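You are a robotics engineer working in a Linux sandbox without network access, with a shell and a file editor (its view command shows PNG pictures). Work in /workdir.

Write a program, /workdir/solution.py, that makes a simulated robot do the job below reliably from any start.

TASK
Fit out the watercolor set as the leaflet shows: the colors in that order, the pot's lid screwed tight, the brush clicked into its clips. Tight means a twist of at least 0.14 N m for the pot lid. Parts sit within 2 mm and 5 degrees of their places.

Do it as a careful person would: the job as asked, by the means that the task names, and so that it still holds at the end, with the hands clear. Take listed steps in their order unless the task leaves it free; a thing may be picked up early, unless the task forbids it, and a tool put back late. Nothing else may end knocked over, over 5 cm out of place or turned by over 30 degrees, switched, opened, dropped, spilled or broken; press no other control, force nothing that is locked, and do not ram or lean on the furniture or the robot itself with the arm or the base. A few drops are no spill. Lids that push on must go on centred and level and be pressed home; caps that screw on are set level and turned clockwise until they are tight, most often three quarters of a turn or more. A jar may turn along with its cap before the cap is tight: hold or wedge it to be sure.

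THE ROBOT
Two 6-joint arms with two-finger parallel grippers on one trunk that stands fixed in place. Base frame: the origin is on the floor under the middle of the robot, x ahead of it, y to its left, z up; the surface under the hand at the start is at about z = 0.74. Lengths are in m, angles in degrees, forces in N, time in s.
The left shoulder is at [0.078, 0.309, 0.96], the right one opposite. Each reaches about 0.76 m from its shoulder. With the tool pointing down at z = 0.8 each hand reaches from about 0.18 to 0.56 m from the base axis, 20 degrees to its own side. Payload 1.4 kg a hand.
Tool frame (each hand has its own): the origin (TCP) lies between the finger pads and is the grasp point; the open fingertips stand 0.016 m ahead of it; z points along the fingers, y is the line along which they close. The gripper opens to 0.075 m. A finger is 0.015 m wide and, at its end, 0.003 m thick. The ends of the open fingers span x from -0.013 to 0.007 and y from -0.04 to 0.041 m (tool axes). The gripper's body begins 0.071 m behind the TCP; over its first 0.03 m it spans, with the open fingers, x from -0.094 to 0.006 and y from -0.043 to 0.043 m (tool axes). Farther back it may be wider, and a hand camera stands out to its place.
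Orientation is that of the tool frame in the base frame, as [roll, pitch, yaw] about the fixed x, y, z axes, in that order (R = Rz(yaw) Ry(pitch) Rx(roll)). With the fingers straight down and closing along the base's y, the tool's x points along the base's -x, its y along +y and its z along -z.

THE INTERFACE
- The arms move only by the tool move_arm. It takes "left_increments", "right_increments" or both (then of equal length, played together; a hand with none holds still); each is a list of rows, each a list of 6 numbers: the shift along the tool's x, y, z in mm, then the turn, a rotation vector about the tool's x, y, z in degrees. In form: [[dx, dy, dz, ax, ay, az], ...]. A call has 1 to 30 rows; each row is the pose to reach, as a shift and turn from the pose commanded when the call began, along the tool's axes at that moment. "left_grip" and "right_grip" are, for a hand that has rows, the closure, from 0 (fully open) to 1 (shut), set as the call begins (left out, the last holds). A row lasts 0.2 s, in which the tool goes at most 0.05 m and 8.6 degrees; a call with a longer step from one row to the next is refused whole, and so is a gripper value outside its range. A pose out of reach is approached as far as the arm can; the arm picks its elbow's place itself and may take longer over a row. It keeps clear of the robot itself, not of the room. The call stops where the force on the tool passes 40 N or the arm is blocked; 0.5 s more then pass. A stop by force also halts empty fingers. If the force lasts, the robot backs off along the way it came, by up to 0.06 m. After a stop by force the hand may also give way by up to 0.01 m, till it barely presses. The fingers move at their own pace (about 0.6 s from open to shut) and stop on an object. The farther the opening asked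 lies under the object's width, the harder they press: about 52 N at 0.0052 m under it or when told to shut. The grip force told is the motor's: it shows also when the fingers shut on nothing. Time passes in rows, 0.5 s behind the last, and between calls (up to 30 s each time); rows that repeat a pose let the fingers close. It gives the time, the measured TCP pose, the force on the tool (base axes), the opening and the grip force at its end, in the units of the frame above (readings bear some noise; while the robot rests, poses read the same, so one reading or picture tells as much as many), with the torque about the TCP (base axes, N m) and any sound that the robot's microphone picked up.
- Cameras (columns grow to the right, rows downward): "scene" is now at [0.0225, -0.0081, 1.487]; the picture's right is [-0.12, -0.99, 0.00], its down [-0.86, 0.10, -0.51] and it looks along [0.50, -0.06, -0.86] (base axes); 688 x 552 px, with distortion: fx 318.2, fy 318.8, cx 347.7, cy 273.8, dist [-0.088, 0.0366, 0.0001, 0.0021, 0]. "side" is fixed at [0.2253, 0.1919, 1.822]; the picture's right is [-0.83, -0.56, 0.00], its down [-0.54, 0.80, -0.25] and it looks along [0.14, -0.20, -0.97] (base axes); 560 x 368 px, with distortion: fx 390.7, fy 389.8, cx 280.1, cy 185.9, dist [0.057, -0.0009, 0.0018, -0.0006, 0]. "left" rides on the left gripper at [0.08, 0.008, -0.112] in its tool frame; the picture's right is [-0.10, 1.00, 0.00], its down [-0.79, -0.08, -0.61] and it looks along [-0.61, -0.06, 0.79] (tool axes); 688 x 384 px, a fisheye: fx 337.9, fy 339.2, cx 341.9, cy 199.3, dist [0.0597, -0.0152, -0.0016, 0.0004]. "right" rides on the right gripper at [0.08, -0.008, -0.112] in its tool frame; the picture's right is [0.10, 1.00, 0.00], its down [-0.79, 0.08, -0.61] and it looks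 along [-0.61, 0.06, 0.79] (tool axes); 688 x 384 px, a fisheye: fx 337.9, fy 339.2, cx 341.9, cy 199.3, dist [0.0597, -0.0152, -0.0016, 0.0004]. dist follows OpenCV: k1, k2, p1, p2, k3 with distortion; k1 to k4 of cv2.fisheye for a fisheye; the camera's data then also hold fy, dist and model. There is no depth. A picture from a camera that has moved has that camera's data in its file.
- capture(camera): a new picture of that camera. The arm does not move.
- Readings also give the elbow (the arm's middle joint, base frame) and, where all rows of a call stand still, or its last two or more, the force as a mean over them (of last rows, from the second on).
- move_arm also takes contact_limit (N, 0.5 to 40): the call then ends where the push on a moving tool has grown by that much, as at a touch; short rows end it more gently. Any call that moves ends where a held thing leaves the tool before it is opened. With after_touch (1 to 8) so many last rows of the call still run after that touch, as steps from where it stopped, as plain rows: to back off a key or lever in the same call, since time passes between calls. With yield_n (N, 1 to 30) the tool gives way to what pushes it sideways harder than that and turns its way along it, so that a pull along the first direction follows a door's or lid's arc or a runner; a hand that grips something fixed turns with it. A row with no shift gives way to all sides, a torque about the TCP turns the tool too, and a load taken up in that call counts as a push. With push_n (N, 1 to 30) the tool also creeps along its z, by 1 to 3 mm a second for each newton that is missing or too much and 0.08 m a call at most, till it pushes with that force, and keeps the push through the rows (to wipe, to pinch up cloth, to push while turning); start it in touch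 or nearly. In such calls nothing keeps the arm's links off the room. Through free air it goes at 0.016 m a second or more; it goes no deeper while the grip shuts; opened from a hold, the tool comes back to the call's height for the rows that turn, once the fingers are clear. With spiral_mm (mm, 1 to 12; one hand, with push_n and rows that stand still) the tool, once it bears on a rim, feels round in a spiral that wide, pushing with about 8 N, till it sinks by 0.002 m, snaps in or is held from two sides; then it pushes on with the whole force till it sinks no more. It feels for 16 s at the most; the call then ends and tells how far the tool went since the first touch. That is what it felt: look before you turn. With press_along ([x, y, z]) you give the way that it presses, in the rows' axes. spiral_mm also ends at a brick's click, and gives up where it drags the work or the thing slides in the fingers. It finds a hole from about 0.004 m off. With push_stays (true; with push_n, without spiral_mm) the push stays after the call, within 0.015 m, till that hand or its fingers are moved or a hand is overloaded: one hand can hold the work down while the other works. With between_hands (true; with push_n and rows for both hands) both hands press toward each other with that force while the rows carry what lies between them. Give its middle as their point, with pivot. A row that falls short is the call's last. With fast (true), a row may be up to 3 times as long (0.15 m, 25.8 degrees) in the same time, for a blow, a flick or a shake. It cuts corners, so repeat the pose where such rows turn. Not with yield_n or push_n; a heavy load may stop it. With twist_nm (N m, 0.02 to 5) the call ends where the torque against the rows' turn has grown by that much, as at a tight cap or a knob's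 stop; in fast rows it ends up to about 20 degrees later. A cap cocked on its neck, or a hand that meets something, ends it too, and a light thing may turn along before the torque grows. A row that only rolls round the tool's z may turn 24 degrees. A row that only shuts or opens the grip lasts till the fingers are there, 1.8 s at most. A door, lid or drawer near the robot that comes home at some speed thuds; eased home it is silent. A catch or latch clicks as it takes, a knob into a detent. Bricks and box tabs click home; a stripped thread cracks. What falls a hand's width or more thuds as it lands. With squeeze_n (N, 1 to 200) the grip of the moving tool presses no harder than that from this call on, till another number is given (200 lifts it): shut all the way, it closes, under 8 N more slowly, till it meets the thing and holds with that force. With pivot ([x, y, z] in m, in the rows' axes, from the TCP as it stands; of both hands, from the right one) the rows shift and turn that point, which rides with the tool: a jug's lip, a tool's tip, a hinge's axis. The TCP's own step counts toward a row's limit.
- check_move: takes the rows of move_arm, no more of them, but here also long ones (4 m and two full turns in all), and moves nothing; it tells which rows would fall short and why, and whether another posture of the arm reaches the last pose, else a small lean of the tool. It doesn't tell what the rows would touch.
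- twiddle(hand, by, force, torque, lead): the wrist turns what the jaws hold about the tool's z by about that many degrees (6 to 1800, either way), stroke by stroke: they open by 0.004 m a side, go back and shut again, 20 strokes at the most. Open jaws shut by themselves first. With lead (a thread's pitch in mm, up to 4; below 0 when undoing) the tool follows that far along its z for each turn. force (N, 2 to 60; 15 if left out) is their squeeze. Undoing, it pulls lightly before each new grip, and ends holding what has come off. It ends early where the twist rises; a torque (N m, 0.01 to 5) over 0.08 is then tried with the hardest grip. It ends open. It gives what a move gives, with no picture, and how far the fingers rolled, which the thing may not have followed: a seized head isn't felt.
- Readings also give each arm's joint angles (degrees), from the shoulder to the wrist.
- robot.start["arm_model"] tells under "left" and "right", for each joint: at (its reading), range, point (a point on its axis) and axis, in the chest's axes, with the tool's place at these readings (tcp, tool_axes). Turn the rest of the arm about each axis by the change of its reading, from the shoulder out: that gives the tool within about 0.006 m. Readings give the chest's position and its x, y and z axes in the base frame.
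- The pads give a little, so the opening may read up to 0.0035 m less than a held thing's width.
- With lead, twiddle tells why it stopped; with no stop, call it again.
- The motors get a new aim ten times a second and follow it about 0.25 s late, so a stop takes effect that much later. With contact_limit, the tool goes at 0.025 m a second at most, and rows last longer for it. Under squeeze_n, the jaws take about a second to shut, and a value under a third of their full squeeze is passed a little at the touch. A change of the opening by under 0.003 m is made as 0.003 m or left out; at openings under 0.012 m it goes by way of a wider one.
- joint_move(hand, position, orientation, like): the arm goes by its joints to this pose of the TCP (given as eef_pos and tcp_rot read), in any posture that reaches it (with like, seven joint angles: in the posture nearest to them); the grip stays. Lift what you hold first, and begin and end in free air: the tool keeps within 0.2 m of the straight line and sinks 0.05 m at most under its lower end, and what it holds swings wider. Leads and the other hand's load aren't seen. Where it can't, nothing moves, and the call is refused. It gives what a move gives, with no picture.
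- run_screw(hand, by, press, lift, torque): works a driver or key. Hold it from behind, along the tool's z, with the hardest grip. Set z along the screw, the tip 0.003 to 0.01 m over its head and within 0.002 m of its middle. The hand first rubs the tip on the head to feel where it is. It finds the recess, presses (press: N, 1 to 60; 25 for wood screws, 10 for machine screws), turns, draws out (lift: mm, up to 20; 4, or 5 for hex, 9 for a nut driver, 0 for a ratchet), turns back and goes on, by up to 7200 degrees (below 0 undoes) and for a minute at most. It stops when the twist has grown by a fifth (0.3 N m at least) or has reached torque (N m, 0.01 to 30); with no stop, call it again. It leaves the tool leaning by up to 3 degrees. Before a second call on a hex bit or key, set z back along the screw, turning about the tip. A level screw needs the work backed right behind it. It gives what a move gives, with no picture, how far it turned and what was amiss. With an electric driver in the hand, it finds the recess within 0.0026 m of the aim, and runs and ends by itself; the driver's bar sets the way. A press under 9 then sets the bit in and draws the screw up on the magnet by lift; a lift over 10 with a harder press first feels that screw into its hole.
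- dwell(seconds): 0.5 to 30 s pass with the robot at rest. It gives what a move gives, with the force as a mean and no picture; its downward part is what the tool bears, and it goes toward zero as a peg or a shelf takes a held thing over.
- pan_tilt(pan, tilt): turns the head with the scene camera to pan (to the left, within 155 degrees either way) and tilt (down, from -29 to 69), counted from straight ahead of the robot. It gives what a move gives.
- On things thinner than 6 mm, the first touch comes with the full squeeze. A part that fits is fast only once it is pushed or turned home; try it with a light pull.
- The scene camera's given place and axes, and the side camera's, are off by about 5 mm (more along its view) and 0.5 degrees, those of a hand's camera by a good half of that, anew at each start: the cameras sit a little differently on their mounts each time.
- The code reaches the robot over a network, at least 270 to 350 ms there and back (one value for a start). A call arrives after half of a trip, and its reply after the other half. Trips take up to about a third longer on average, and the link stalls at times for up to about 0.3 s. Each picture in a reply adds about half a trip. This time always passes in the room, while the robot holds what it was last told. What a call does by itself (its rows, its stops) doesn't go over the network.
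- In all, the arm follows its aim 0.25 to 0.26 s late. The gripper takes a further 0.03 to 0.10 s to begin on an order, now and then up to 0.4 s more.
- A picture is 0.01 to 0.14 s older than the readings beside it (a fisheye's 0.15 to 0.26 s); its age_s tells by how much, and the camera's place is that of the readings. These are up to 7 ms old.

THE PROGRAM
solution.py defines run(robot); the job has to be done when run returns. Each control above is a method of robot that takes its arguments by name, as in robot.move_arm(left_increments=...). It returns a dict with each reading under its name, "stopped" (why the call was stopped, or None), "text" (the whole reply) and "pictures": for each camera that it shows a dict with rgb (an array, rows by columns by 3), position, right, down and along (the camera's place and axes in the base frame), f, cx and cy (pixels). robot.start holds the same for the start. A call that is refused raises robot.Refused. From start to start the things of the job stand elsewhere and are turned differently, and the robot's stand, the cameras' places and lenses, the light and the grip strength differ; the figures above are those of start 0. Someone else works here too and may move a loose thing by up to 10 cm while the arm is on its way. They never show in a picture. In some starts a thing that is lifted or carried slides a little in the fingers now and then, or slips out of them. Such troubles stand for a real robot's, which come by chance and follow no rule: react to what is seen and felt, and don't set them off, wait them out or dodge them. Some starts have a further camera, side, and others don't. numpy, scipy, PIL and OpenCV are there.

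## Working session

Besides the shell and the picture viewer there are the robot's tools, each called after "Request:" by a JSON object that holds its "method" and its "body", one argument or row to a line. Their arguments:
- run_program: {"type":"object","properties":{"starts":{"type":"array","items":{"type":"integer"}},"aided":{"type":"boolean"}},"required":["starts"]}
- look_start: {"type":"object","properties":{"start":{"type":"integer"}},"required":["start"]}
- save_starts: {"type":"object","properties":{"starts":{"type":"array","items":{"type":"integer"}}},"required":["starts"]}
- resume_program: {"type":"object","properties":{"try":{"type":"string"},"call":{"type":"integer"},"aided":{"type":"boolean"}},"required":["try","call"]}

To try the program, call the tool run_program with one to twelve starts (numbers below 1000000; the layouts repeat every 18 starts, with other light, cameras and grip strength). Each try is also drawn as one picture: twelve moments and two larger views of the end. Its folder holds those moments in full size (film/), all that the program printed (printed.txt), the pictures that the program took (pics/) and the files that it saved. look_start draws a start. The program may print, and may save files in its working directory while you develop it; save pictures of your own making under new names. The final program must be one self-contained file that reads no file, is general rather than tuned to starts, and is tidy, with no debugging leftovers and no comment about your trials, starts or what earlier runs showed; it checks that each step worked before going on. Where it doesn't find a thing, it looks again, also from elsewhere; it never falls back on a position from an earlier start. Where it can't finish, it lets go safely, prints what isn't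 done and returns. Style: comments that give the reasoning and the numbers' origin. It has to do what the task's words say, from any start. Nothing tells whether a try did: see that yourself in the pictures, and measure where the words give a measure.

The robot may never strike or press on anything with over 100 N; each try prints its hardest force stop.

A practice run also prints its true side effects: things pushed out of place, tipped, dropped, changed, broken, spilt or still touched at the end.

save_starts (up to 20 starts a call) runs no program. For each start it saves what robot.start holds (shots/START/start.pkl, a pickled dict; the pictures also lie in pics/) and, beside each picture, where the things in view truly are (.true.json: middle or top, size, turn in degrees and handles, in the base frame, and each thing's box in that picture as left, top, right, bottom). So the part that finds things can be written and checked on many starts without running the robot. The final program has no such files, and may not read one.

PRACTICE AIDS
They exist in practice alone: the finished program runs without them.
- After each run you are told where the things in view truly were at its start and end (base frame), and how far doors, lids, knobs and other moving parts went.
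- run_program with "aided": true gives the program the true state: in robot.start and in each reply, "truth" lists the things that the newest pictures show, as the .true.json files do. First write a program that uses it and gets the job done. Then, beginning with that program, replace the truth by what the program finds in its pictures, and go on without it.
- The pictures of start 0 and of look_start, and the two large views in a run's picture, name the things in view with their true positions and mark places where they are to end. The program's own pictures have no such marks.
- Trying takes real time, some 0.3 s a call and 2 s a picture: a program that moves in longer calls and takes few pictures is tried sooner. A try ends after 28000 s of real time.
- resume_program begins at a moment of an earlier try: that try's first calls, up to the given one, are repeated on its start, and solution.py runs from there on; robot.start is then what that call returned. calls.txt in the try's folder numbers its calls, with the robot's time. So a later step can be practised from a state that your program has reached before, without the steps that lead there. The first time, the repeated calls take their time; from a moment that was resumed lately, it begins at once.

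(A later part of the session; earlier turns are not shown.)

```bash
cd /workdir && cat src/pA_fit.py src/pB_job.py
```

```text
# ----------------------------------------------------------------------------
# Fitting the parts in
# ----------------------------------------------------------------------------

def slanted(part, side, tilt, across, height):
    """A part's pose in its seat's frame with the corner on one side lowest, moved toward that side and
    lifted (mm). At full tilt (1) its far edges are 5 mm higher, which is the depth of the hollows."""
    half = part.corners[part.corners[:, 2] < MM, :2].max(0)
    side = unit(np.array(side)) if part.round else np.array(side)
    x, y = side * 2.5 * MM / half * tilt
    return shift(np.r_[side * across, height] * MM) @ about(np.r_[side * half, 0], from_twist(np.array([0, 0, 0, -y, x, 0])))


SLANTS = [(side, tilt) for tilt in (1, 0.7, 0.45, 0.2) for side in ((1, 1), (1, -1), (-1, 1), (-1, -1))]


def run_up(part):
    """How far short of its seat a part comes down (mm). Along a rack the next cake is only 6 mm off."""
    return np.array([-3 if part.shape is CAKE else -4.5, -4.5])


def perches(part):
    """How a part may sit, in its seat's frame, if it isn't home: an edge on the rim, all on it, or upside down."""
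    if part.shape is BRUSH:
        return [shift(6 * MM, 0, 0)]
    return ([slanted(part, side, 1, -2.5, 0) for side in ((1, 0), (-1, 0), (0, 1), (0, -1))]
            + [slanted(part, side, 0, 2.5, 4.6) for side, _ in SLANTS[:4]] + list(part.flips))


class Fitter(Hands):
    def slant_costs(self, arm, part, hand, opening, S, terrain):
        """What each of the SLANTS into the seat S costs, for a hand that holds the part at `hand`.
        The terrain is too coarse for fingers between cakes, so their gap to those is reckoned here."""
        keys = ((run_up(part), 6), (run_up(part), 0), (1, 0))
        hands = S @ np.array([[slanted(part, side, tilt, *key) for key in keys] for side, tilt in SLANTS]) @ hand
        costs = effort(arm, hands.reshape(-1, 4, 4), opening, terrain, 8 * MM).reshape(hands.shape[:2]).max(1)
        tips, gap = apply(hands, hand_points(opening, arm.side)[0]), np.full(len(SLANTS), 2.5 * MM)
        for T, solid in self.screens(part):
            if solid is CAKE.solids[0]:
                gap = np.minimum(gap, solid.distance(apply(inv(T), tips)).min((1, 2)))
        return np.minimum(costs, 99) + [12 * (1 - tilt) for _, tilt in SLANTS] + 1.5 * (2.5 - gap / MM)

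    def fitting_costs(self, part, goal, terrain):
        """The cost of the best slant for each arm, grasp and symmetry. Round parts have room all round."""
        costs = efforts(self.arms, part, part.grasps, goal[None], terrain, True)[:, :, 0]
        for a, g, k in [] if part.round else np.argwhere(np.isfinite(costs)):
            hand = part.symmetries[k] @ part.grasps[g].hand
            costs[a, g, k] = self.slant_costs(self.arms[a], part, hand, part.grasps[g].width, goal, terrain).min()
        return costs

    def insert(self, move, seat):
        """Sets the held part into a hollow. That leaves under 1 mm a side and has no lead-in, and the arm
        can't be aimed so well. So the part comes down corner first, slides toward the hollow's corner
        till the walls stop it, and is levelled there: that catches about 4 mm either way."""
        part, arm, back, bias = move.part, move.arm, run_up(move.part), np.zeros(3)
        spin = part.spun_like(np.eye(4), inv(self.block @ seat) @ move.end)
        costs = self.slant_costs(arm, part, spin @ inv(move.held), move.grasp.width, self.block @ seat, self.terrain())
        note("costs", costs[:8])
        for _ in range(4):
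            side, tilt = SLANTS[costs.argmin()]
            note("insert", side, tilt)
            picture = self.carry(move, self.block @ seat @ slanted(part, side, tilt, back - 2, 20) @ spin)
            S = self.block_under(move, picture) @ seat
            show("hover", picture, (BLOCK, S @ inv(seat), self.screens()))
            keys = ((tilt, back - 2, 13), (tilt, back, 6), (tilt, back, -2.5), (tilt, 3, -3), (tilt, 8, -3), (0, 6, -3), (0, 2, -3))
            arm.glide(*[S @ shift(bias) @ slanted(part, side, *key) @ spin @ inv(move.held) for key in keys], step=2.5 * MM)
            note("level", to_twist(inv(S @ spin) @ arm.hand @ move.held) / sigmas(1, 1), arm.reply[arm.name + "_force"])
            picture, _ = self.in_hand(move)
            off = apply(inv(self.block_under(move, picture) @ seat) @ arm.hand @ move.held, part.middle) - part.middle
            note("set", off / MM)
            truth(self, part, seat)
            # On the rim it is 4.6 mm too high.
            if off[2] < 3.5 * MM:
                return self.let_go(move)
            arm.glide(raised(arm.hand, 0.018), step=4 * MM)
            # The arm would miss in the same way again, so the next try leans and aims against the miss.
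            miss = np.clip(off[:2], -5 * MM, 5 * MM)
            bias[:2] -= 0.4 * miss
            costs += [2 * (other == side) + miss @ other / (4 * MM) for other, _ in SLANTS]
        raise Trouble("the %s doesn't go in" % part.name)

    def cap(self, move, seat):
        """Sets the lid level on the pot's neck. When centred it sinks 5.5 mm lower than on the rim."""
        part, arm = move.part, move.arm
        spin = part.spun_like(np.eye(4), inv(self.block @ seat) @ move.end)
        for _ in range(4):
            S = self.block_under(move, self.carry(move, self.block @ raised(seat, 0.026) @ spin)) @ seat
            hand = S @ spin @ inv(move.held)
            arm.settle(raised(hand, 10 * MM), UP, MM, 2 * MM)
            arm.glide(raised(hand, -3 * MM), step=2 * MM)
            note("capped", (arm.hand - hand)[:3, 3] / MM)
            if (arm.hand - hand)[2, 3] < 2.5 * MM:
                return self.let_go(move)
            arm.glide(raised(hand, 0.018), step=4 * MM)
        raise Trouble("the lid doesn't go on the pot")

    def clip(self, move, seat):
        """Lays the brush in its clips and presses it till it snaps in. Nothing there sets it lengthwise, and it
        snaps only within 2 mm of its place, so it is pressed where the picture shows it within about 1 mm.
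        Where it doesn't snap even so, the picture is off, and it is tried a little to either side."""
        part, arm = move.part, move.arm
        spin = part.spun_like(np.eye(4), inv(self.block @ seat) @ move.end)
        S = self.block_under(move, self.carry(move, self.block @ raised(seat, 0.025) @ spin)) @ seat
        arm.snapped = False
        for along in np.array([0, 1.5, -1.5, 0.7, -0.7]) * MM:
            for attempt in range(6):
                hand = S @ shift(0, 0, along) @ spin @ inv(move.held)
                arm.settle(raised(hand, 8 * MM), UP, MM, 2 * MM)
                arm.glide(raised(hand, -MM), step=2 * MM)
                picture, _ = self.in_hand(move)
                S = self.block_under(move, picture) @ seat
                fit = part.fit(arm.hand @ move.held, [picture], loosely(S @ spin, (1.5, 1.5, 10), (1.5, 1.5, 30)), wobble=STEADY)
                off = apply(inv(S) @ fit.T, part.middle) - part.middle - (0, 0, along)
                note("in clips %.2f" % fit.merit, along / MM, off / MM, (arm.hand - hand)[:3, 3] / MM, arm.snapped)
                show("clips", picture, (BRUSH, fit.T), (BLOCK, S @ inv(seat), self.screens()))
                truth(self, part, seat)
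                if arm.snapped or np.linalg.norm(off[:2]) < 2.5 * MM and abs(off[2]) < (0.8 + 0.15 * attempt) * MM:
                    self.press_home(arm)
                    break
                arm.glide(raised(arm.hand, 0.015), step=4 * MM)
            truth(self, part, seat)
            if arm.snapped:
                self.clicked = True
                return self.let_go(move)
            arm.glide(raised(arm.hand, 0.015), step=4 * MM)
        raise Trouble("the brush doesn't click into its clips")

    @staticmethod
    def press_home(arm):
        """Bears down harder and harder, and once more after the snap. From 25 N on the handle slides in the fingers."""
        hand = arm.hand
        for force in (10, 15, 20, 24):
            snapped = arm.snapped
            reply = arm.press([hand], force)
            note("press", force, reply[arm.name + "_force"], reply.get("heard"), (arm.hand - hand)[:3, 3] / MM)
            if snapped and force > 10:
                break
        arm.press([hand], 0)

    def judge(self, part, seat, pictures, benefit=0.03):
        """Notes where a part on the block is, and tells whether that is its seat. A free fit can bend to
        stray edges, so the seat is held against the likely wrong poses, each with the same play.
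        The seat has the benefit of the doubt by so much support."""
        S = self.block @ seat
        options = dict(screens=self.screens(part) + [(self.block, BLOCK.solids[0])], wobble=sigmas(0.4, 0.08))
        seated, *others = [part.held_to(S @ T, pictures, **options) for T in (np.eye(4), *perches(part))]
        wrong = max(others, key=lambda fit: fit.support)
        free = part.refine(np.array([wrong.T, seated.T, part.T]), pictures, **options)
        note("JUDGE", part.name, "seated %.2f/%.2f wrong %d %.2f free %.2f/%.2f" % (seated.merit, seated.support, others.index(wrong), wrong.support, free.merit, free.support),
             to_twist(inv(S) @ part.spun_like(free.T, S)) / sigmas(1, 1), to_twist(inv(S) @ seated.T) / sigmas(1, 1))
        for k, picture in enumerate(pictures):
            show("judge%d" % k, picture, (part.shape, free.T, options["screens"]), (part.shape, S, options["screens"]))
        truth(self, part, seat)
        if (seated.merit > 0.4 and seated.support + benefit > max(wrong.support, free.support - 0.12, 0.48)
                and not part.mistaken(seated.T, pictures)):
            part.T, part.seat, part.last_seen = seated.T, inv(self.block) @ seated.T, S[:3, 3]
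        elif free.merit > 0.42:
            part.lies(part.spun_like(free.T, S), self.terrain(part))
        else:
            part.T = part.seat = None
        return part.seat is not None

    def set_by_block(self, picture):
        """The picture, with its camera's place taken from the block in it."""
        picture.T = self.block @ inv(self.sight(picture, self.screens())) @ picture.T
        return picture

    def two_views(self, arm, spot):
        """Close pictures of a spot on the block, slanting and from sides far apart, so that heights show."""
        terrain = self.terrain()
        poses, q = self.viewpoints(arm, spot, terrain, (0.16, 0.185, 0.21, 0.25))
        if not len(poses):
            raise Trouble("the %s hand can't look at the block" % arm.name)
        sights = (poses @ arm.lens)[:, :3, 3] - spot
        costs = ((angle_between(sights, UP) - 40) / 15) ** 2 + np.linalg.norm(sights, axis=1) / 0.04 + np.abs(q - arm.q).max(1)
        pairs = costs[:, None] + costs + (np.maximum(65 - angle_between(sights[:, None], sights), 0) / 12) ** 2
        pictures = []
        for i in sorted(np.unravel_index(pairs.argmin(), pairs.shape), key=lambda i: np.abs(q[i] - arm.q).max()):
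            self.travel(arm, poses[i], terrain, opening=0.075)
            pictures.append(self.set_by_block(arm.look()))
        return pictures

    def check(self, part, seat, arm):
        """Looks whether the part that the arm has just left sits in its seat."""
        return self.judge(part, seat, self.two_views(arm, apply(self.block @ seat, part.middle)))

    # -- the lid

    def run_down(self, lid, force):
        """Turns the lid clockwise, stroke by stroke, by the 525 degrees of its thread and some to spare.
        It is pressed down meanwhile, for from 8 N on the pot stays put while the thread runs free."""
        terrain = self.terrain(lid)
        costs = efforts(self.arms, lid, TURNING_GRASPS, lid.T[None], terrain, False)[:, :, 0]
        sweeps = (150, 120, 100, 80, 60, 40, 30)
        costs = np.array([np.max([np.roll(costs, -k, 2) for k in range(sweep // 10 + 1)], 0) + 300 / sweep for sweep in sweeps])
        if np.isinf(costs.min()):
            raise Trouble("no hand can turn the lid")
        s, a, g, k = np.unravel_index(costs.argmin(), costs.shape)
        sweep, arm, grasp, seat = sweeps[s], self.arms[a], TURNING_GRASPS[g], lid.seat
        arc = rz(10 * k + np.arange(sweep, -1, -5)) @ grasp.hand
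        note("run down", arm.name, sweep, "lean %.0f" % angle_between(grasp.hand[:3, 2], -UP), costs.min())
        self.travel(arm, raised(lid.T @ arc[0], 0.034), self.terrain(), opening=grasp.wide)
        S = self.sight(arm.look(), self.screens()) @ seat
        for turned in range(0, 580, sweep):
            sunk = min(turned / 360 * PITCH, seat[2, 3] / MM - BLOCK_FLOOR - LID_DOWN)
            poses = raised(S, -sunk * MM) @ arc
            if turned:
                arm.swing(arm.joints_for(raised(poses[::-1], 0.018)))
            arm.settle(poses[0], UP, 3 * MM, 2.5 * MM)
            arm.grip(0.0, squeeze_n=40)
            holding = abs(arm.opening - grasp.width + MM) < 3.5 * MM
            if holding:
                arm.press(poses[:1], force)
                reply = arm.press(poses, force)
                note("stroke", turned, arm.opening, reply[arm.name + "_force"], reply[arm.name + "_ft_torque"], to_twist(inv(poses[-1]) @ arm.hand) / sigmas(1, 1), reply.get("heard"))
                arm.press(poses[-1:], 0)
            arm.grip(grasp.wide)
            arm.glide(raised(arm.hand, 0.018))
            if not holding:
                raise Trouble("the fingers don't get hold of the lid")
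        pictures = self.two_views(arm, lid.centre)
        for height in (LID_DOWN, LID_SET):
            lid.T = self.block @ raised(seat, (BLOCK_FLOOR + height) * MM - seat[2, 3])
            if self.judge(lid, inv(self.block) @ lid.T, pictures, 0.08):
                break

    def meeting(self, move, other):
        """A pose of the held pot, well over the table, in which the other hand can come to its foot along
        its axis and which leaves both arms the most room. Random poses are bred toward that."""
        low, high = np.array([(0.34, -0.15, 0.98, -180, 60, -180), (0.44, 0.15, 1.14, 180, 130, 180)])
        tries = self.chance.uniform(low, high, (60000, 6))
        for spread in (0.1, 0.05, 0.02, 0):
            poses = shifts(tries[:, :3]) @ rz(tries[:, 3]) @ ry(tries[:, 4]) @ rz(tries[:, 5])
            room = move.arm.kin.room(move.arm.joints_for(poses @ inv(move.held)))
            for back in (0, self.STANDOFF):
                room = np.minimum(room, other.kin.room(other.joints_for(poses @ shift(0, 0, -back)) * (1, 1, 1, 1, 1, 0)))
            best = np.argsort(-room)[:50]
            tries = np.repeat(tries[best], 200, 0)
            tries = np.clip(tries + self.chance.normal(size=tries.shape) * spread * (high - low), low, high)
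        note("meeting", poses[best[0], :3, 3] / MM, poses[best[0], :3, 2], room[best[0]])
        if room[best[0]] < 5:
            raise Trouble("the hands can't meet")
        return poses[best[0]]

    def tighten(self, move):
        """The pot turns in its recess long before the lid is tight. So one hand holds the lid in mid-air,
        and the other takes the pot by its foot, along its axis, and turns it with the wrist's roll alone."""
        arm, terrain = next(arm for arm in self.arms if arm is not move.arm), self.unexplored()
        self.carry(move, self.meeting(move, arm))
        # On the pot's axis with a bite of 22 mm, rolled to the beginning of a stroke.
        hand = move.arm.hand @ move.held @ shift(0, 0, 6 * MM)
        hand = hand @ turn(2, -rad(80) - arm.joints_for(hand)[5] * arm.kin.sign[5])
        arm.swing(route(arm, hand @ shift(0, 0, -self.STANDOFF), terrain), opening=0.075)
        try:
            for _ in range(5):
                arm.glide(hand)
                idle = np.mean([self.roll(arm) for _ in range(5)][1:])
                arm.grip(0.0, squeeze_n=200)
                note("foot closed", arm.opening, move.arm.opening, "idle %.2f" % idle)
                if abs(arm.opening - 0.037) > 4 * MM:
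                    raise Trouble("the fingers don't get hold of the pot")
                twists = [0]
                for _ in range(36):
                    twists.append(self.roll(arm) - idle)
                    if np.mean(twists[-2:]) > self.TWIST:
                        self.tight = True
                        return
                arm.grip(0.07)
        finally:
            arm.grip(0.075)
            arm.glide(arm.hand @ shift(0, 0, -self.STANDOFF))
            arm.swing(route(arm, self.rest_pose(arm), terrain))
            arm.restart(arm.q)
        raise Trouble("the lid doesn't get tight")

    TWIST = 0.25        # N m over the wrist's own friction: 0.14 are asked, and a reading is good to 0.04
    STANDOFF = 0.085

    @staticmethod
    def roll(arm):
        """Rolls the wrist clockwise by a small step. Returns the twist that this takes."""
        aim = arm.aim + rad([0, 0, 0, 0, 0, 4]) * arm.kin.sign
        reply = arm.send([aim, aim])
        torque = -np.array(reply[arm.name + "_ft_torque"]) @ arm.hand[:3, 2]
        note("twist %.1f lag %.2f torque %.3f" % (np.degrees(arm.q[5]), np.degrees(arm.aim - arm.q)[5], torque), reply.get("heard"), reply[arm.name + "_force"], arm.opening)
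        return torque
# ----------------------------------------------------------------------------
# The job
# ----------------------------------------------------------------------------

class Job(Fitter):
    PATIENCE = 7000     # seconds after which nothing more is tried; the job takes about 1500

    def __init__(self, robot):
        super().__init__(robot)
        self.racks = [make_rack(), make_rack()]
        self.rows = [[make_cake(*colour) for colour in row.items()] for row in (WARM, COOL)]
        self.pot, self.lid, self.jar, self.dish, self.brush = make_pot(), make_lid(), make_jar(), make_dish(), make_brush()
        self.parts = [*self.racks, *self.rows[0], *self.rows[1], self.pot, self.lid, self.dish, self.brush]
        for cake in self.rows[0] + self.rows[1]:
            cake.rivals = [other for other in self.rows[0] + self.rows[1] if other is not cake]
        self.tight = self.clicked = False

    def plan(self, part, goal):
        """The next transfer toward the goal: straight there if that is easy, else by way of a free spot."""
        terrain, stops, move = self.terrain(part), NO_POSES, None
        if np.isinf(efforts(self.arms, part, part.grasps, part.T[None], terrain, False).min()):
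            return None
        fitting = self.fitting_costs(part, goal, terrain)
        for ways, count, easy in ((part.resting, 0, 5), (part.lying[0][0], 60, np.inf), (part.resting, 150, np.inf)):
            stops = np.concatenate([stops, free_places(part, ways, terrain, self.top, count)]) if count else stops
            move = first_transfer(self.arms, part, part.grasps, stops, goal, terrain, fitting)
            if move is not None and move.cost < easy:
                break
        return move

    def attempt(self, step, done, count, part):
        """Repeats a step on a part till it is done, making ready anew after any trouble."""
        for _ in range(count):
            if done() or max(arm.clock for arm in self.arms) > self.PATIENCE:
                break
            try:
                self.recover()
                step()
            except Trouble as trouble:
                part.setbacks += 1
                note("TROUBLE", trouble)
        return done()

    def advance(self, part, goal):
        """Brings a part a step nearer to a goal. On the last step it is left in the hand, and the
        transfer is returned."""
        if part.T is None:
            self.find(part)
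        move = self.plan(part, goal)
        if move is None:
            return self.drag(part)
        note("PLAN", part.name, move.arm.name, "w %.0f lean %.0f %.0f cost %.1f" % (move.grasp.width / MM, angle_between((move.start @ move.grasp.hand)[:3, 2], -UP),
             angle_between((move.end @ move.grasp.hand)[:3, 2], -UP), move.cost), "last" if move.last else move.end[:3, 3] / MM)
        self.take(move)
        return move if move.last else self.lay(move)

    def intruder(self, part, goal):
        """A loose part that lies where another is to go."""
        for other in self.parts:
            if other is not part and other.T is not None and other.seat is None:
                if Terrain().add(other.T, other.shape.solids).under(apply(goal, footprint(part)), 0).max() > goal[2, 3]:
                    return other

    def install(self, part, seat, fit_in):
        """Gets a part into its seat (block's frame)."""
        def step():
            other = self.intruder(part, self.block @ seat)
            if other is not None:
                move = self.advance(other, free_places(other, other.resting, self.terrain(), self.top, 1)[0])
                return move and self.lay(move)
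            move = self.advance(part, self.block @ seat)
            if move is not None:
                fit_in(move, seat)
                if not self.check(part, seat, move.arm):
                    raise Trouble("the %s doesn't sit right" % part.name)

        mark(self, part.name)
        return self.attempt(step, lambda: part.seat is not None, 12, part)

    def screw_on(self, seat):
        """Puts the pot in its seat, the lid on the pot, and runs the lid down its thread."""
        pot, lid = self.pot, self.lid

        def down():
            return lid.seat is not None and lid.seat[2, 3] < (BLOCK_FLOOR + LID_DOWN + 2) * MM

        for force in (12, 16, 20):
            if not (self.install(pot, seat, self.insert) and self.install(lid, raised(pot.seat, LID_SET * MM), self.cap)):
                return
            mark(self, "run_down")
            self.attempt(lambda: self.run_down(lid, force), lambda: lid.seat is None or down(), 2, lid)
            if down():
                self.parts = [self.jar if part is pot else part for part in self.parts if part is not lid]
                self.jar.T, self.jar.seat = pot.T, pot.seat
                return

    def close_pot(self, seat):
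        """Leaves the pot in its seat with its lid screwed tight."""
        jar = self.jar

        def step():
            if self.install(jar, seat, self.insert):
                mark(self, "tighten")
                move = first_transfer(self.arms, jar, JAR_LEANING_GRASPS, NO_POSES, jar.T, self.terrain(jar))
                if move is None:
                    raise Trouble("no hand can lift the pot by its lid")
                self.take(move)
                try:
                    self.tighten(move)
                except Trouble as trouble:
                    if self.load.arm.astray:
                        raise
                    note("TROUBLE", trouble)
                self.insert(move, seat)
                self.check(jar, seat, move.arm)

        if jar not in self.parts:
            self.screw_on(seat)
        if jar in self.parts:
            self.attempt(step, lambda: self.tight, 4, jar)
            self.install(jar, seat, self.insert)

    def fit_out(self):
        """The leaflet's steps: racks, warm cakes, cool cakes, pot, lid, dish, brush. What is done is passed over."""
        def hollow(centre):
            return shift(np.r_[centre, BLOCK_FLOOR] * MM)

        # Either rack fits either pocket.
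        for rack, centre in zip(self.racks, POCKETS):
            self.install(rack, hollow(centre), self.insert)
        for rack, row in zip(self.racks, self.rows):
            for cake, x in zip(row, CELLS):
                if rack.seat is not None:
                    self.install(cake, rack.seat @ shift(x * MM, 0, RACK_FLOOR * MM), self.insert)
        self.close_pot(hollow(POT_RECESS))
        self.install(self.dish, hollow(DISH_RECESS), self.insert)
        if not self.clicked:
            self.brush.seat = None
        self.install(self.brush, shift(np.array(BRUSH_PLACE) * MM) @ ry(-90), self.clip)

    def review(self):
        """Looks the whole set over once more. A cake that sits right shows that its rack does."""
        self.recover()
        mark(self, "review")
        seated = [part for part in self.parts if part.seat is not None and part not in self.racks]
        spots = np.array([self.block[:3, 3]] + [part.centre for part in seated])
        arm = min(self.arms, key=lambda arm: np.linalg.norm(self.block[:3, 3] - arm.kin.foot))
        pictures = [self.set_by_block(picture) for picture in self.survey(arm, spots, 4)]
        for part in seated:
            self.judge(part, part.seat, sorted(pictures, key=lambda picture: picture.worth(part.centre[None])[0])[-3:], 0.15)

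    def undone(self):
        """What is left of the job."""
        left = ["the %s isn't in its place" % part.name for part in self.parts if part.seat is None]
        return left + ["the lid isn't tight"] * (not self.tight) + ["the brush hasn't clicked in"] * (not self.clicked)

    def finish(self):
        """Sets down whatever is held, and takes the hands away."""
        for _ in range(4):
            try:
                self.recover()
                return self.park()
            except Trouble:
                continue


def run(robot):
    job = Job(robot)
    try:
        job.explore()
        for _ in range(3):
            job.fit_out()
            try:
                job.review()
            except Trouble as trouble:
                note("TROUBLE", trouble)
                continue
            if not job.undone():
                break
    except Trouble as trouble:
        print("Stopped:", trouble)
    finally:
        job.finish()
    print("Not done: " + "; ".join(job.undone()) if job.undone() else "The set is fitted out.")
```

```bash
cd /workdir && cat src/p4b_parts.py
```

```text
# ----------------------------------------------------------------------------
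# The loose parts
# ----------------------------------------------------------------------------

# Tones over those of the table's green, as the hand cameras show them. Gloss makes a cake paler and
# shade makes it deeper, so each cake has the two ends of its range.
WARM = {"yellow": (0.34, 0.6, 0.38, 0.4, 2.3, -0.4), "orange": (0.83, 0.55, 0.0, 0.95, 1.85, -0.8),
        "red": (0.9, -0.16, 0.1, 1.9, -0.13, -0.8), "pink": (0.75, -0.42, 0.34, 1.0, -0.57, 0.13)}
COOL = {"purple": (0.5, -0.73, -0.05, 0.83, -1.22, -0.42), "blue": (0.01, -0.6, 0.03, -0.53, -1.0, -0.46),
        "green": (-0.2, 0.16, 0.0, -1.05, 0.8, -1.1), "brown": (0.48, 0.02, -0.2, 0.7, 0.4, -0.75)}
GREY, BLACK, PALE_BLUE = (0.19, -0.14, 0.0), (0.2, -0.18, -0.75), (0.01, -0.22, 0.0)
TEAL, BOARD, BEECH = (-0.5, -0.11, -0.5), (0.44, 0.13, -0.05), (0.35, 0.17, 0.28)


def tone_match(found, tone, shade=0.7):
    """1 where the tones found are the tone asked for, or in its range, falling to 0. Strong colours
    vary more, and so do those in shadow, which darkens by about `shade`."""
    pale, deep = np.asarray(tone)[..., :3], np.asarray(tone)[..., -3:]
    share = ((found - pale) * (deep - pale))[..., :2].sum(-1) / (((deep - pale)[..., :2] ** 2).sum(-1) + 1e-9)
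    red, yellow, light = np.moveaxis(found - pale - np.clip(share, 0, 1)[..., None] * (deep - pale), -1, 0)
    spread = 0.075 ** 2 + ((pale[..., :2] - GREY[:2]) ** 2).sum(-1) / 16 + (0.08 * np.minimum(light, 0)) ** 2
    return np.exp(-0.5 * ((red ** 2 + yellow ** 2) / spread + (light / np.where(light < 0, shade, 0.45)) ** 2))


def coat(tone, r, z, half=None):
    """Spots of a tone round a wall at the height z, or over a face there if r is negative (mm)."""
    points, out = Shape.ring(r if half else abs(r), half, 7)
    normals = out if r >= 0 else 0 * out + UP * (1 if z > 0 else -1)
    return np.hstack([(points + UP * z) * MM, normals, np.resize(tone, (len(points), 6))])


def leaning(*tilts):
    return np.array([rz(way) @ rx(tilt) @ rz(-way) for tilt in tilts for way in range(0, 360, 45)])


def spun(poses, step, turn_deg=360):
    """The poses, turned about the vertical in steps."""
    return (rz(np.arange(0, turn_deg, step))[:, None] @ poses).reshape(-1, 4, 4)


SA, SZ = 0.3, 0
FLAT, NO_POSES = np.eye(4)[None], np.zeros((0, 4, 4))


class Part:
    """A loose thing. T is its pose, or None while it isn't known. paint lists spots with their normals
    and tones, its own colour first. lying lists the ways it may lie, each as poses and their odds."""

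    def __init__(self, name, shape, paint, lying, grasps, spin_deg, squeeze=30):
        self.name, self.shape, self.paint, self.lying = name, shape, np.vstack(paint), lying
        self.grasps, self.symmetries, self.squeeze = grasps, rz(np.arange(0, 360, spin_deg)), squeeze
        self.resting = np.concatenate([poses for poses, _ in lying if np.abs(poses[0, 2, :3]).max() > 0.999])
        self.corners = np.vstack([solid.corners for solid in shape.solids])
        self.middle = (self.corners.min(0) + self.corners.max(0)) / 2
        self.radius = np.linalg.norm(self.corners - self.middle, axis=1).max()
        self.round = spin_deg < 180
        self.rivals = []            # parts that differ from it in colour alone
        self.flips = about(self.middle, rx([180])) if shape is POT else NO_POSES    # turns that keep its outline
        self.T = None
        self.last_seen = None       # where it was when it was last seen or held
        self.missed_at = []         # where it was looked for in vain
        self.setbacks = 0           # how often handling it has gone wrong
        self.seat = None            # its pose in the block's frame, once it is in its place

    @property
    def centre(self):
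        return apply(self.T, self.middle)

    def colouring(self, poses, picture):
        """For each of many poses, how well the picture has the part's colours where they belong."""
        seen = inv(picture.T) @ poses
        points, normals, tone = self.paint[:, :3], self.paint[:, 3:6], self.paint[:, 6:]
        facing = np.clip((unit(inv(seen)[:, None, :3, 3] - points) * normals).sum(-1), 0, 1)
        pixels = picture.pixels(apply(seen, points))
        facing = facing * picture.shows(pixels) * sample(picture.open_view, pixels)
        # What lies right under the hand is in its shadow, up to seven times darker.
        shade = np.interp(np.linalg.norm(seen[:, None, :3, 3], axis=-1), (0.18, 0.25), (2.0, 0.7))
        match, own = tone_match(picture.tones_at(pixels), tone, shade), (tone == tone[0]).all(1)
        return np.sqrt(np.prod([(weight * match).sum(-1) / (weight.sum(-1) + 0.3) for weight in (facing, facing * own)], 0))

    def fit(self, T, pictures, prior=None, **options):
        """A Fit, with its merit by edges and colours: about 0.6 and more if the part is there."""
        fit = Fit(self.shape, T, pictures, prior or loosely(T, 10, 20), **options)
        fit.merit = np.sqrt(fit.support * np.mean([self.colouring(fit.T[None], picture) for picture in pictures]))
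        return fit

    def mistaken(self, T, pictures):
        """Whether the colours at a pose are rather those of another part."""
        colours = [sum(part.colouring(T[None], picture)[0] for picture in pictures) for part in [self, *self.rivals]]
        return colours[0] < max(colours)

    def score(self, poses, pictures):
        return sum(self.colouring(poses, picture) + 2 * likeness(self.shape, poses, picture, 1.5, 3) for picture in pictures)

    def refine(self, poses, pictures, **options):
        """The best fit near any of the poses. Those that score best are shaken up, less each round,
        and the best of all is fitted."""
        size = np.r_[np.maximum(np.ptp(self.corners, axis=0) / 6, 3 * MM), rad([4, 4, 4])]
        chance = np.random.default_rng(0)
        for scale in (1, 0.7, 0.45, 0.25):
            tries = np.resize(poses, (max(400, 3 * len(poses)), 4, 4))
            shakes = from_twist(chance.normal(size=(len(tries), 6)) * size * scale)
            poses = np.concatenate([poses, tries @ about(self.middle, shakes)])
            poses = poses[np.argsort(-self.score(poses, pictures[:3]))[:25]]
        return self.fit(poses[0], pictures, radii=(5, 4, 3, 2, 2), **options)

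    def search(self, spot, pictures, ground, **options):
        """The best fit of the part in any way that it may lie near a spot."""
        levels = np.unique(ground.under(spot + grid(*[(-self.radius, 0, self.radius)] * 2, [0]), 0).round(3))
        levels = levels[levels < TABLE + 0.04] if levels[0] < TABLE + 0.04 else np.array([TABLE])
        levels = np.r_[levels, TABLE + RESTS_TOP * MM] if self.shape is BRUSH else levels
        best = None
        for poses, odds in self.lying:
            if best is not None and best.merit > 0.8 * odds:
                break
            poses = poses @ shift(-self.middle)
            poses = shifts(spot * (1, 1, 0) - apply(poses, self.corners)[..., 2].min(1)[:, None] * UP) @ poses
            fit = self.refine((shifts(levels[:, None] * UP)[:, None] @ poses).reshape(-1, 4, 4), pictures, **options)
            fit.merit *= odds
            best = fit if best is None or fit.merit > best.merit else best
        return best

    def fit_within(self, T, frame, doubt, pictures, **options):
        """A fit near T, which is in doubt by so much along and about the axes of a frame."""
        carried = adjoint(inv(frame) @ T)
        return self.fit(T, pictures, (T, carried.T @ np.diag(doubt ** -2.0) @ carried), radii=(4, 3, 2, 2), **options)

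    def held_to(self, T, pictures, **options):
        """The best fit within the play that a hollow leaves round T."""
        steps = np.linspace(-1.5, 1.5, 5) * MM
        poses = (shifts(grid(steps, steps, [0]))[:, None] @ about(T[:3, 3], rz([-2, 0, 2])) @ T).reshape(-1, 4, 4)
        T = poses[self.score(poses, pictures).argmax()]
        return self.fit_within(T, shift(T[:3, 3]), sigmas((0.8, 0.8, 0.4), (0.3, 0.3, 1.5)), pictures, **options)

    def levelled(self, fit, pictures, ground, **options):
        """The fit, or one with the part flat if that is about as good: a small part's tilt shows poorly,
        and on even ground it can hardly have any."""
        flat = self.flat(fit.T)
        poses = shifts(grid(*[np.arange(-3, 3.1, 1.5) * MM] * 3)) @ flat
        T = poses[self.score(poses, pictures[:3]).argmax()]
        level = self.fit_within(T, shift(apply(T, self.middle)), sigmas(5, (0.1, 0.1, 5)), pictures, **options)
        even = np.ptp(ground.under(apply(flat, footprint(self)), 3 * MM)) < MM
        return level if level.support > fit.support - (0.15 if even else 0.05) else fit

    def between_pads(self, hand, held, picture):
        """The fit of the part that a hand held at `held`. The pads keep it square, but it may slide and
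        swing between them. One picture tells that poorly, so it counts only where it fits far better.
        Worst told is the depth: blur alone makes a part look 5 mm nearer or farther."""
        x, _, z = apply(held, self.middle) - apply(inv(hand), picture.T[:3, 3])
        sight = hand @ turn(1, np.arctan2(x, z))
        best = self.fit_within(hand @ held, sight, sigmas((1, 0.4, SA), 0.5), [picture], wobble=STEADY)
        x, z = grid(*[np.arange(-6, 6.1, 1.0) * MM] * 2).T
        for most, enough, margin in ((0, 0.72, 0.07), (12, 0.55, 0.15), (32, 0.38, 0.22)):
            swings = np.arange(-most, most + 1, 4)
            if best.support < enough:
                poses = sight @ shifts(np.c_[x, 0 * x, z * SZ])[:, None] @ inv(sight) @ hand @ about((0, 0, 0.012), ry(swings)) @ held
                odds = self.score(poses.reshape(-1, 4, 4), [picture]) - np.repeat(x * x + z * z, len(swings)) / (20 * MM) ** 2
                fit = self.fit_within(poses.reshape(-1, 4, 4)[odds.argmax()], sight,
                                      sigmas((1, 0.4, SA), (0.5, 2 if most else 0.5, 0.5)), [picture], wobble=STEADY)
                best = fit if fit.support > best.support + margin and fit.merit > 0.9 * best.merit else best
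        return best

    def spun_like(self, T, other):
        """Of the poses that look like T, the one that is spun most like the other."""
        R = inv(T) @ other
        spin = np.degrees(np.arctan2(R[1, 0] - R[0, 1], R[0, 0] + R[1, 1]))
        return T @ rz(spin if self.round else 180 * round(spin / 180))

    def flat(self, T):
        """The pose tipped onto the nearest face. A round part on its side is spun till its y is level."""
        if self.round and abs(T[2, 2]) < 0.7:
            T = T @ rz(np.degrees(np.arctan2(T[2, 1], T[2, 0])))
        k = np.abs(T[2, :3]).argmax()
        upright = T[:3, k] * np.sign(T[2, k])
        tip = unit(np.cross(upright, UP)) * rad(angle_between(upright, UP))
        return about(apply(T, self.middle), from_twist(np.r_[0, 0, 0, tip])) @ T

    def squared(self, T):
        """A fitted pose without its noise: a tilt that moves no corner by more than 1.5 mm is taken out."""
        flat = self.flat(T)
        T = self.spun_like(T, flat)
        return flat if np.abs(apply(flat, self.corners) - apply(T, self.corners))[:, 2].max() < 1.5 * MM else T

    def lies(self, T, ground):
        """Notes where the part is. A fit may be a few millimetres low, but the part isn't in the table."""
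        T = self.squared(T)
        corners = apply(T, self.corners)
        floor = min(ground.under(corners, 0).min(), TABLE + BLOCK_FLOOR * MM)
        self.T, self.seat = raised(T, max(floor - corners[:, 2].min(), 0)), None
        self.last_seen = self.centre


POT_LYING = [(FLAT, 1), (spun(rx(90), 10), 1), (leaning(15), 1), (rx([180]), 0.8)]


def make_rack():
    return Part("rack", RACK, [coat(GREY, r, 12, (52, 18)) for r in (-2, -12)],
                [(spun(FLAT, 10, 180), 1), (spun(leaning(13), 10, 180), 1)], RACK_GRASPS, 180)


def make_cake(colour, tone):
    half = (9.2, 14.6)
    paint = [coat(tone, -3, 13.3, half), coat(tone, -7, 13.3, half), coat(tone, 0, 10.8, half),
             coat(GREY, 0, 4, half), coat(GREY, -4, 0, half)]
    lying = [(spun(FLAT, 12, 180), 1), (spun(leaning(17), 15, 180), 1), (spun(leaning(33), 15, 180), 1),
             (spun(ry(90), 12), 1), (spun(rx(90), 12), 0.9), (spun(rx(180), 12, 180), 0.85)]
    return Part(colour + " cake", CAKE, paint, lying, CAKE_GRASPS, 180)


def make_pot():
    paint = [coat(PALE_BLUE, r, z) for r, z in ((19, 6), (19, 18), (19, 30), (-15, 45), (-8, 45), (-12, 0))]
    return Part("pot", POT, paint, POT_LYING, POT_GRASPS, 10)


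def make_lid():
    paint = [coat(BLACK, r, z) for r, z in ((21.5, 6), (-18, 12), (-8, 12), (-18, 0))]
    return Part("lid", LID, paint, [(FLAT, 1), (leaning(15), 1)], LID_GRASPS, 10)


def make_jar():
    paint = [coat(BLACK, r, LID_DOWN + z) for r, z in ((21.5, 6), (-18, 12), (-8, 12))]
    paint += [coat(PALE_BLUE, r, z) for r, z in ((19, 8), (19, 18), (-12, 0))]
    return Part("closed pot", JAR, paint, POT_LYING, JAR_GRASPS, 10, 200)


def make_dish():
    paint = [coat(GREY, r, z) for r, z in ((22, 9), (-20, 16), (-8, 10))]
    return Part("dish", DISH, paint, [(FLAT, 1), (leaning(15), 1)], DISH_GRASPS, 10)


def make_brush():
    paint = [coat(TEAL, 4, z) for z in range(-45, 46, 10)] + [coat(GREY, 3, z) for z in (55, 63)]
    return Part("brush", BRUSH, paint, [(spun(rx(90), 5), 1)], BRUSH_GRASPS, 10, 200)


def table_green(pictures):
    """The table's tones in one camera's pictures: the greenest large share of what they show."""
    spots = grid(np.arange(0.25, 0.65, 0.01), np.arange(-0.4, 0.4, 0.01), [TABLE])
    found = np.vstack([tones(sample(p.smooth, p.project(spots[p.worth(spots) > 0.3]))) for p in pictures])
    return np.median(found[found[:, 0] < np.percentile(found[:, 0], 30)], 0)


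def plan_view(pictures, level):
    """The tones of the terrain's cells, from the pictures that show each best; NaN where none does."""
    spots = grid(Terrain.XS, Terrain.YS, [level])
    total, weights = np.zeros((len(spots), 3)), np.zeros(len(spots))
    for picture in pictures:
        near = np.flatnonzero(np.linalg.norm(spots - picture.T[:3, 3], axis=1) < 0.5)
        weight = picture.worth(spots[near]) ** 4
        total[near] += weight[:, None] * picture.tones_at(picture.project(spots[near]))
        weights[near] += weight
    return (total / np.where(weights > 0.15 ** 4, weights, np.nan)[:, None]).reshape(len(Terrain.XS), -1, 3)


def peaks(image, width, count):
    """The spots on the table where an image over the terrain's cells, blurred by width, is strongest."""
    image = cv2.GaussianBlur(np.nan_to_num(image).astype(np.float32), (0, 0), width / Terrain.CELL)
    i, j = np.nonzero((image == cv2.dilate(image, np.ones((13, 13), np.uint8))) & (image > 0.03))
    best = np.argsort(-image[i, j])[:count]
    return np.c_[Terrain.XS[i[best]], Terrain.YS[j[best]], 0 * best + TABLE]


def opened(mask, size):
    """The mask without whatever is narrower than size."""
    cells = int(size / Terrain.CELL) | 1
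    return cv2.morphologyEx(mask.astype(np.uint8), cv2.MORPH_OPEN, cv2.getStructuringElement(cv2.MORPH_ELLIPSE, (cells, cells)))


def table_top(plan):
    """The cells of the table's top, which is convex."""
    green = opened(tone_match(plan * (1, 1, 0.3), np.zeros(3)) > 0.7, 24 * MM)
    _, patches, stats, _ = cv2.connectedComponentsWithStats(green)
    large = np.isin(patches, 1 + np.flatnonzero(stats[1:, cv2.CC_STAT_AREA] * Terrain.CELL ** 2 > 0.005))
    return cv2.fillConvexPoly(np.zeros_like(green), cv2.convexHull(cv2.findNonZero(large.astype(np.uint8))), 1) > 0


def boards_in(plan, free):
    """The brown boards, 8 mm thick, that lie on the free cells."""
    brown = opened(free & (tone_match(plan * (1, 1, 0.3), BOARD) > 0.5), 26 * MM)
    count, patches, stats, _ = cv2.connectedComponentsWithStats(brown)
    boards = []
    for k in 1 + np.flatnonzero(stats[1:, cv2.CC_STAT_AREA] * Terrain.CELL ** 2 > 0.012):
        (j, i), size, angle = cv2.minAreaRect(cv2.findNonZero((patches == k).astype(np.uint8)))
        T = shift(Terrain.XS[0] + i * Terrain.CELL, Terrain.YS[0] + j * Terrain.CELL, TABLE) @ rz(-angle)
        y, x = (np.array(size) + 1.5) * Terrain.CELL / MM / 2
        boards.append((T, [box((-x, x), (-y, y), (0, 8))]))
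    return boards


def locate(parts, pictures, ground, free):
    """Looks on the free cells for those of the parts whose place isn't known: first where their colours
    show, then at anything unexplained, and last on top of the other parts."""
    if not pictures:
        return
    plan = np.where(free[..., None], plan_view(pictures, TABLE + 0.017), np.nan)
    odd = 1 - np.max([tone_match(plan * (1, 1, 0.6), tone) for tone in (np.zeros(3), BOARD, BEECH)], 0)
    for by_colour, on_others in ((True, False), (False, False), (True, True)):
        for part in parts:
            if part.T is not None:
                continue
            known = [other for other in parts if other.T is not None]
            taken = Terrain()
            for other in [] if on_others else known:
                taken.add(other.T, other.shape.solids)
            signs = odd * (taken.grown_by(8 * MM) < TABLE + MM) * (tone_match(plan, part.paint[0, 6:]) if by_colour else 1)
            best, odds = None, 0
            for spot in peaks(signs, min(part.radius / 3, 10 * MM), 5):
                worth = np.array([picture.worth(spot[None] + 0.015 * UP)[0] for picture in pictures])
                views = [pictures[i] for i in np.argsort(-worth)[:5] if worth[i] >= 0.25 * worth.max()]
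                fit = part.search(spot, views, ground, wobble=sigmas(1.5, 0.3))
                fit = part.levelled(fit, views, ground, wobble=sigmas(1.5, 0.3))
                centre = apply(fit.T, part.middle)
                if fit.merit < 0.45 or part.mistaken(fit.T, views) or apply(fit.T, part.corners)[:, 2].min() < TABLE - 0.01:
                    continue
                if any(other.shape.solids[0].distance(apply(inv(other.T), centre)) < 0 for other in known):
                    continue
                # A spot where a closer look has failed to show the part is tried last.
                trust = fit.merit * 0.75 ** sum(np.linalg.norm(centre - place) < 0.02 for place in part.missed_at)
                best, odds = (fit, trust) if trust > odds else (best, odds)
                if odds > 0.66:
                    break
            note("locate", part.name, best and best.merit, best and best.T[:3, 3] / MM)
            if best is not None:
                part.lies(best.T, ground)
```

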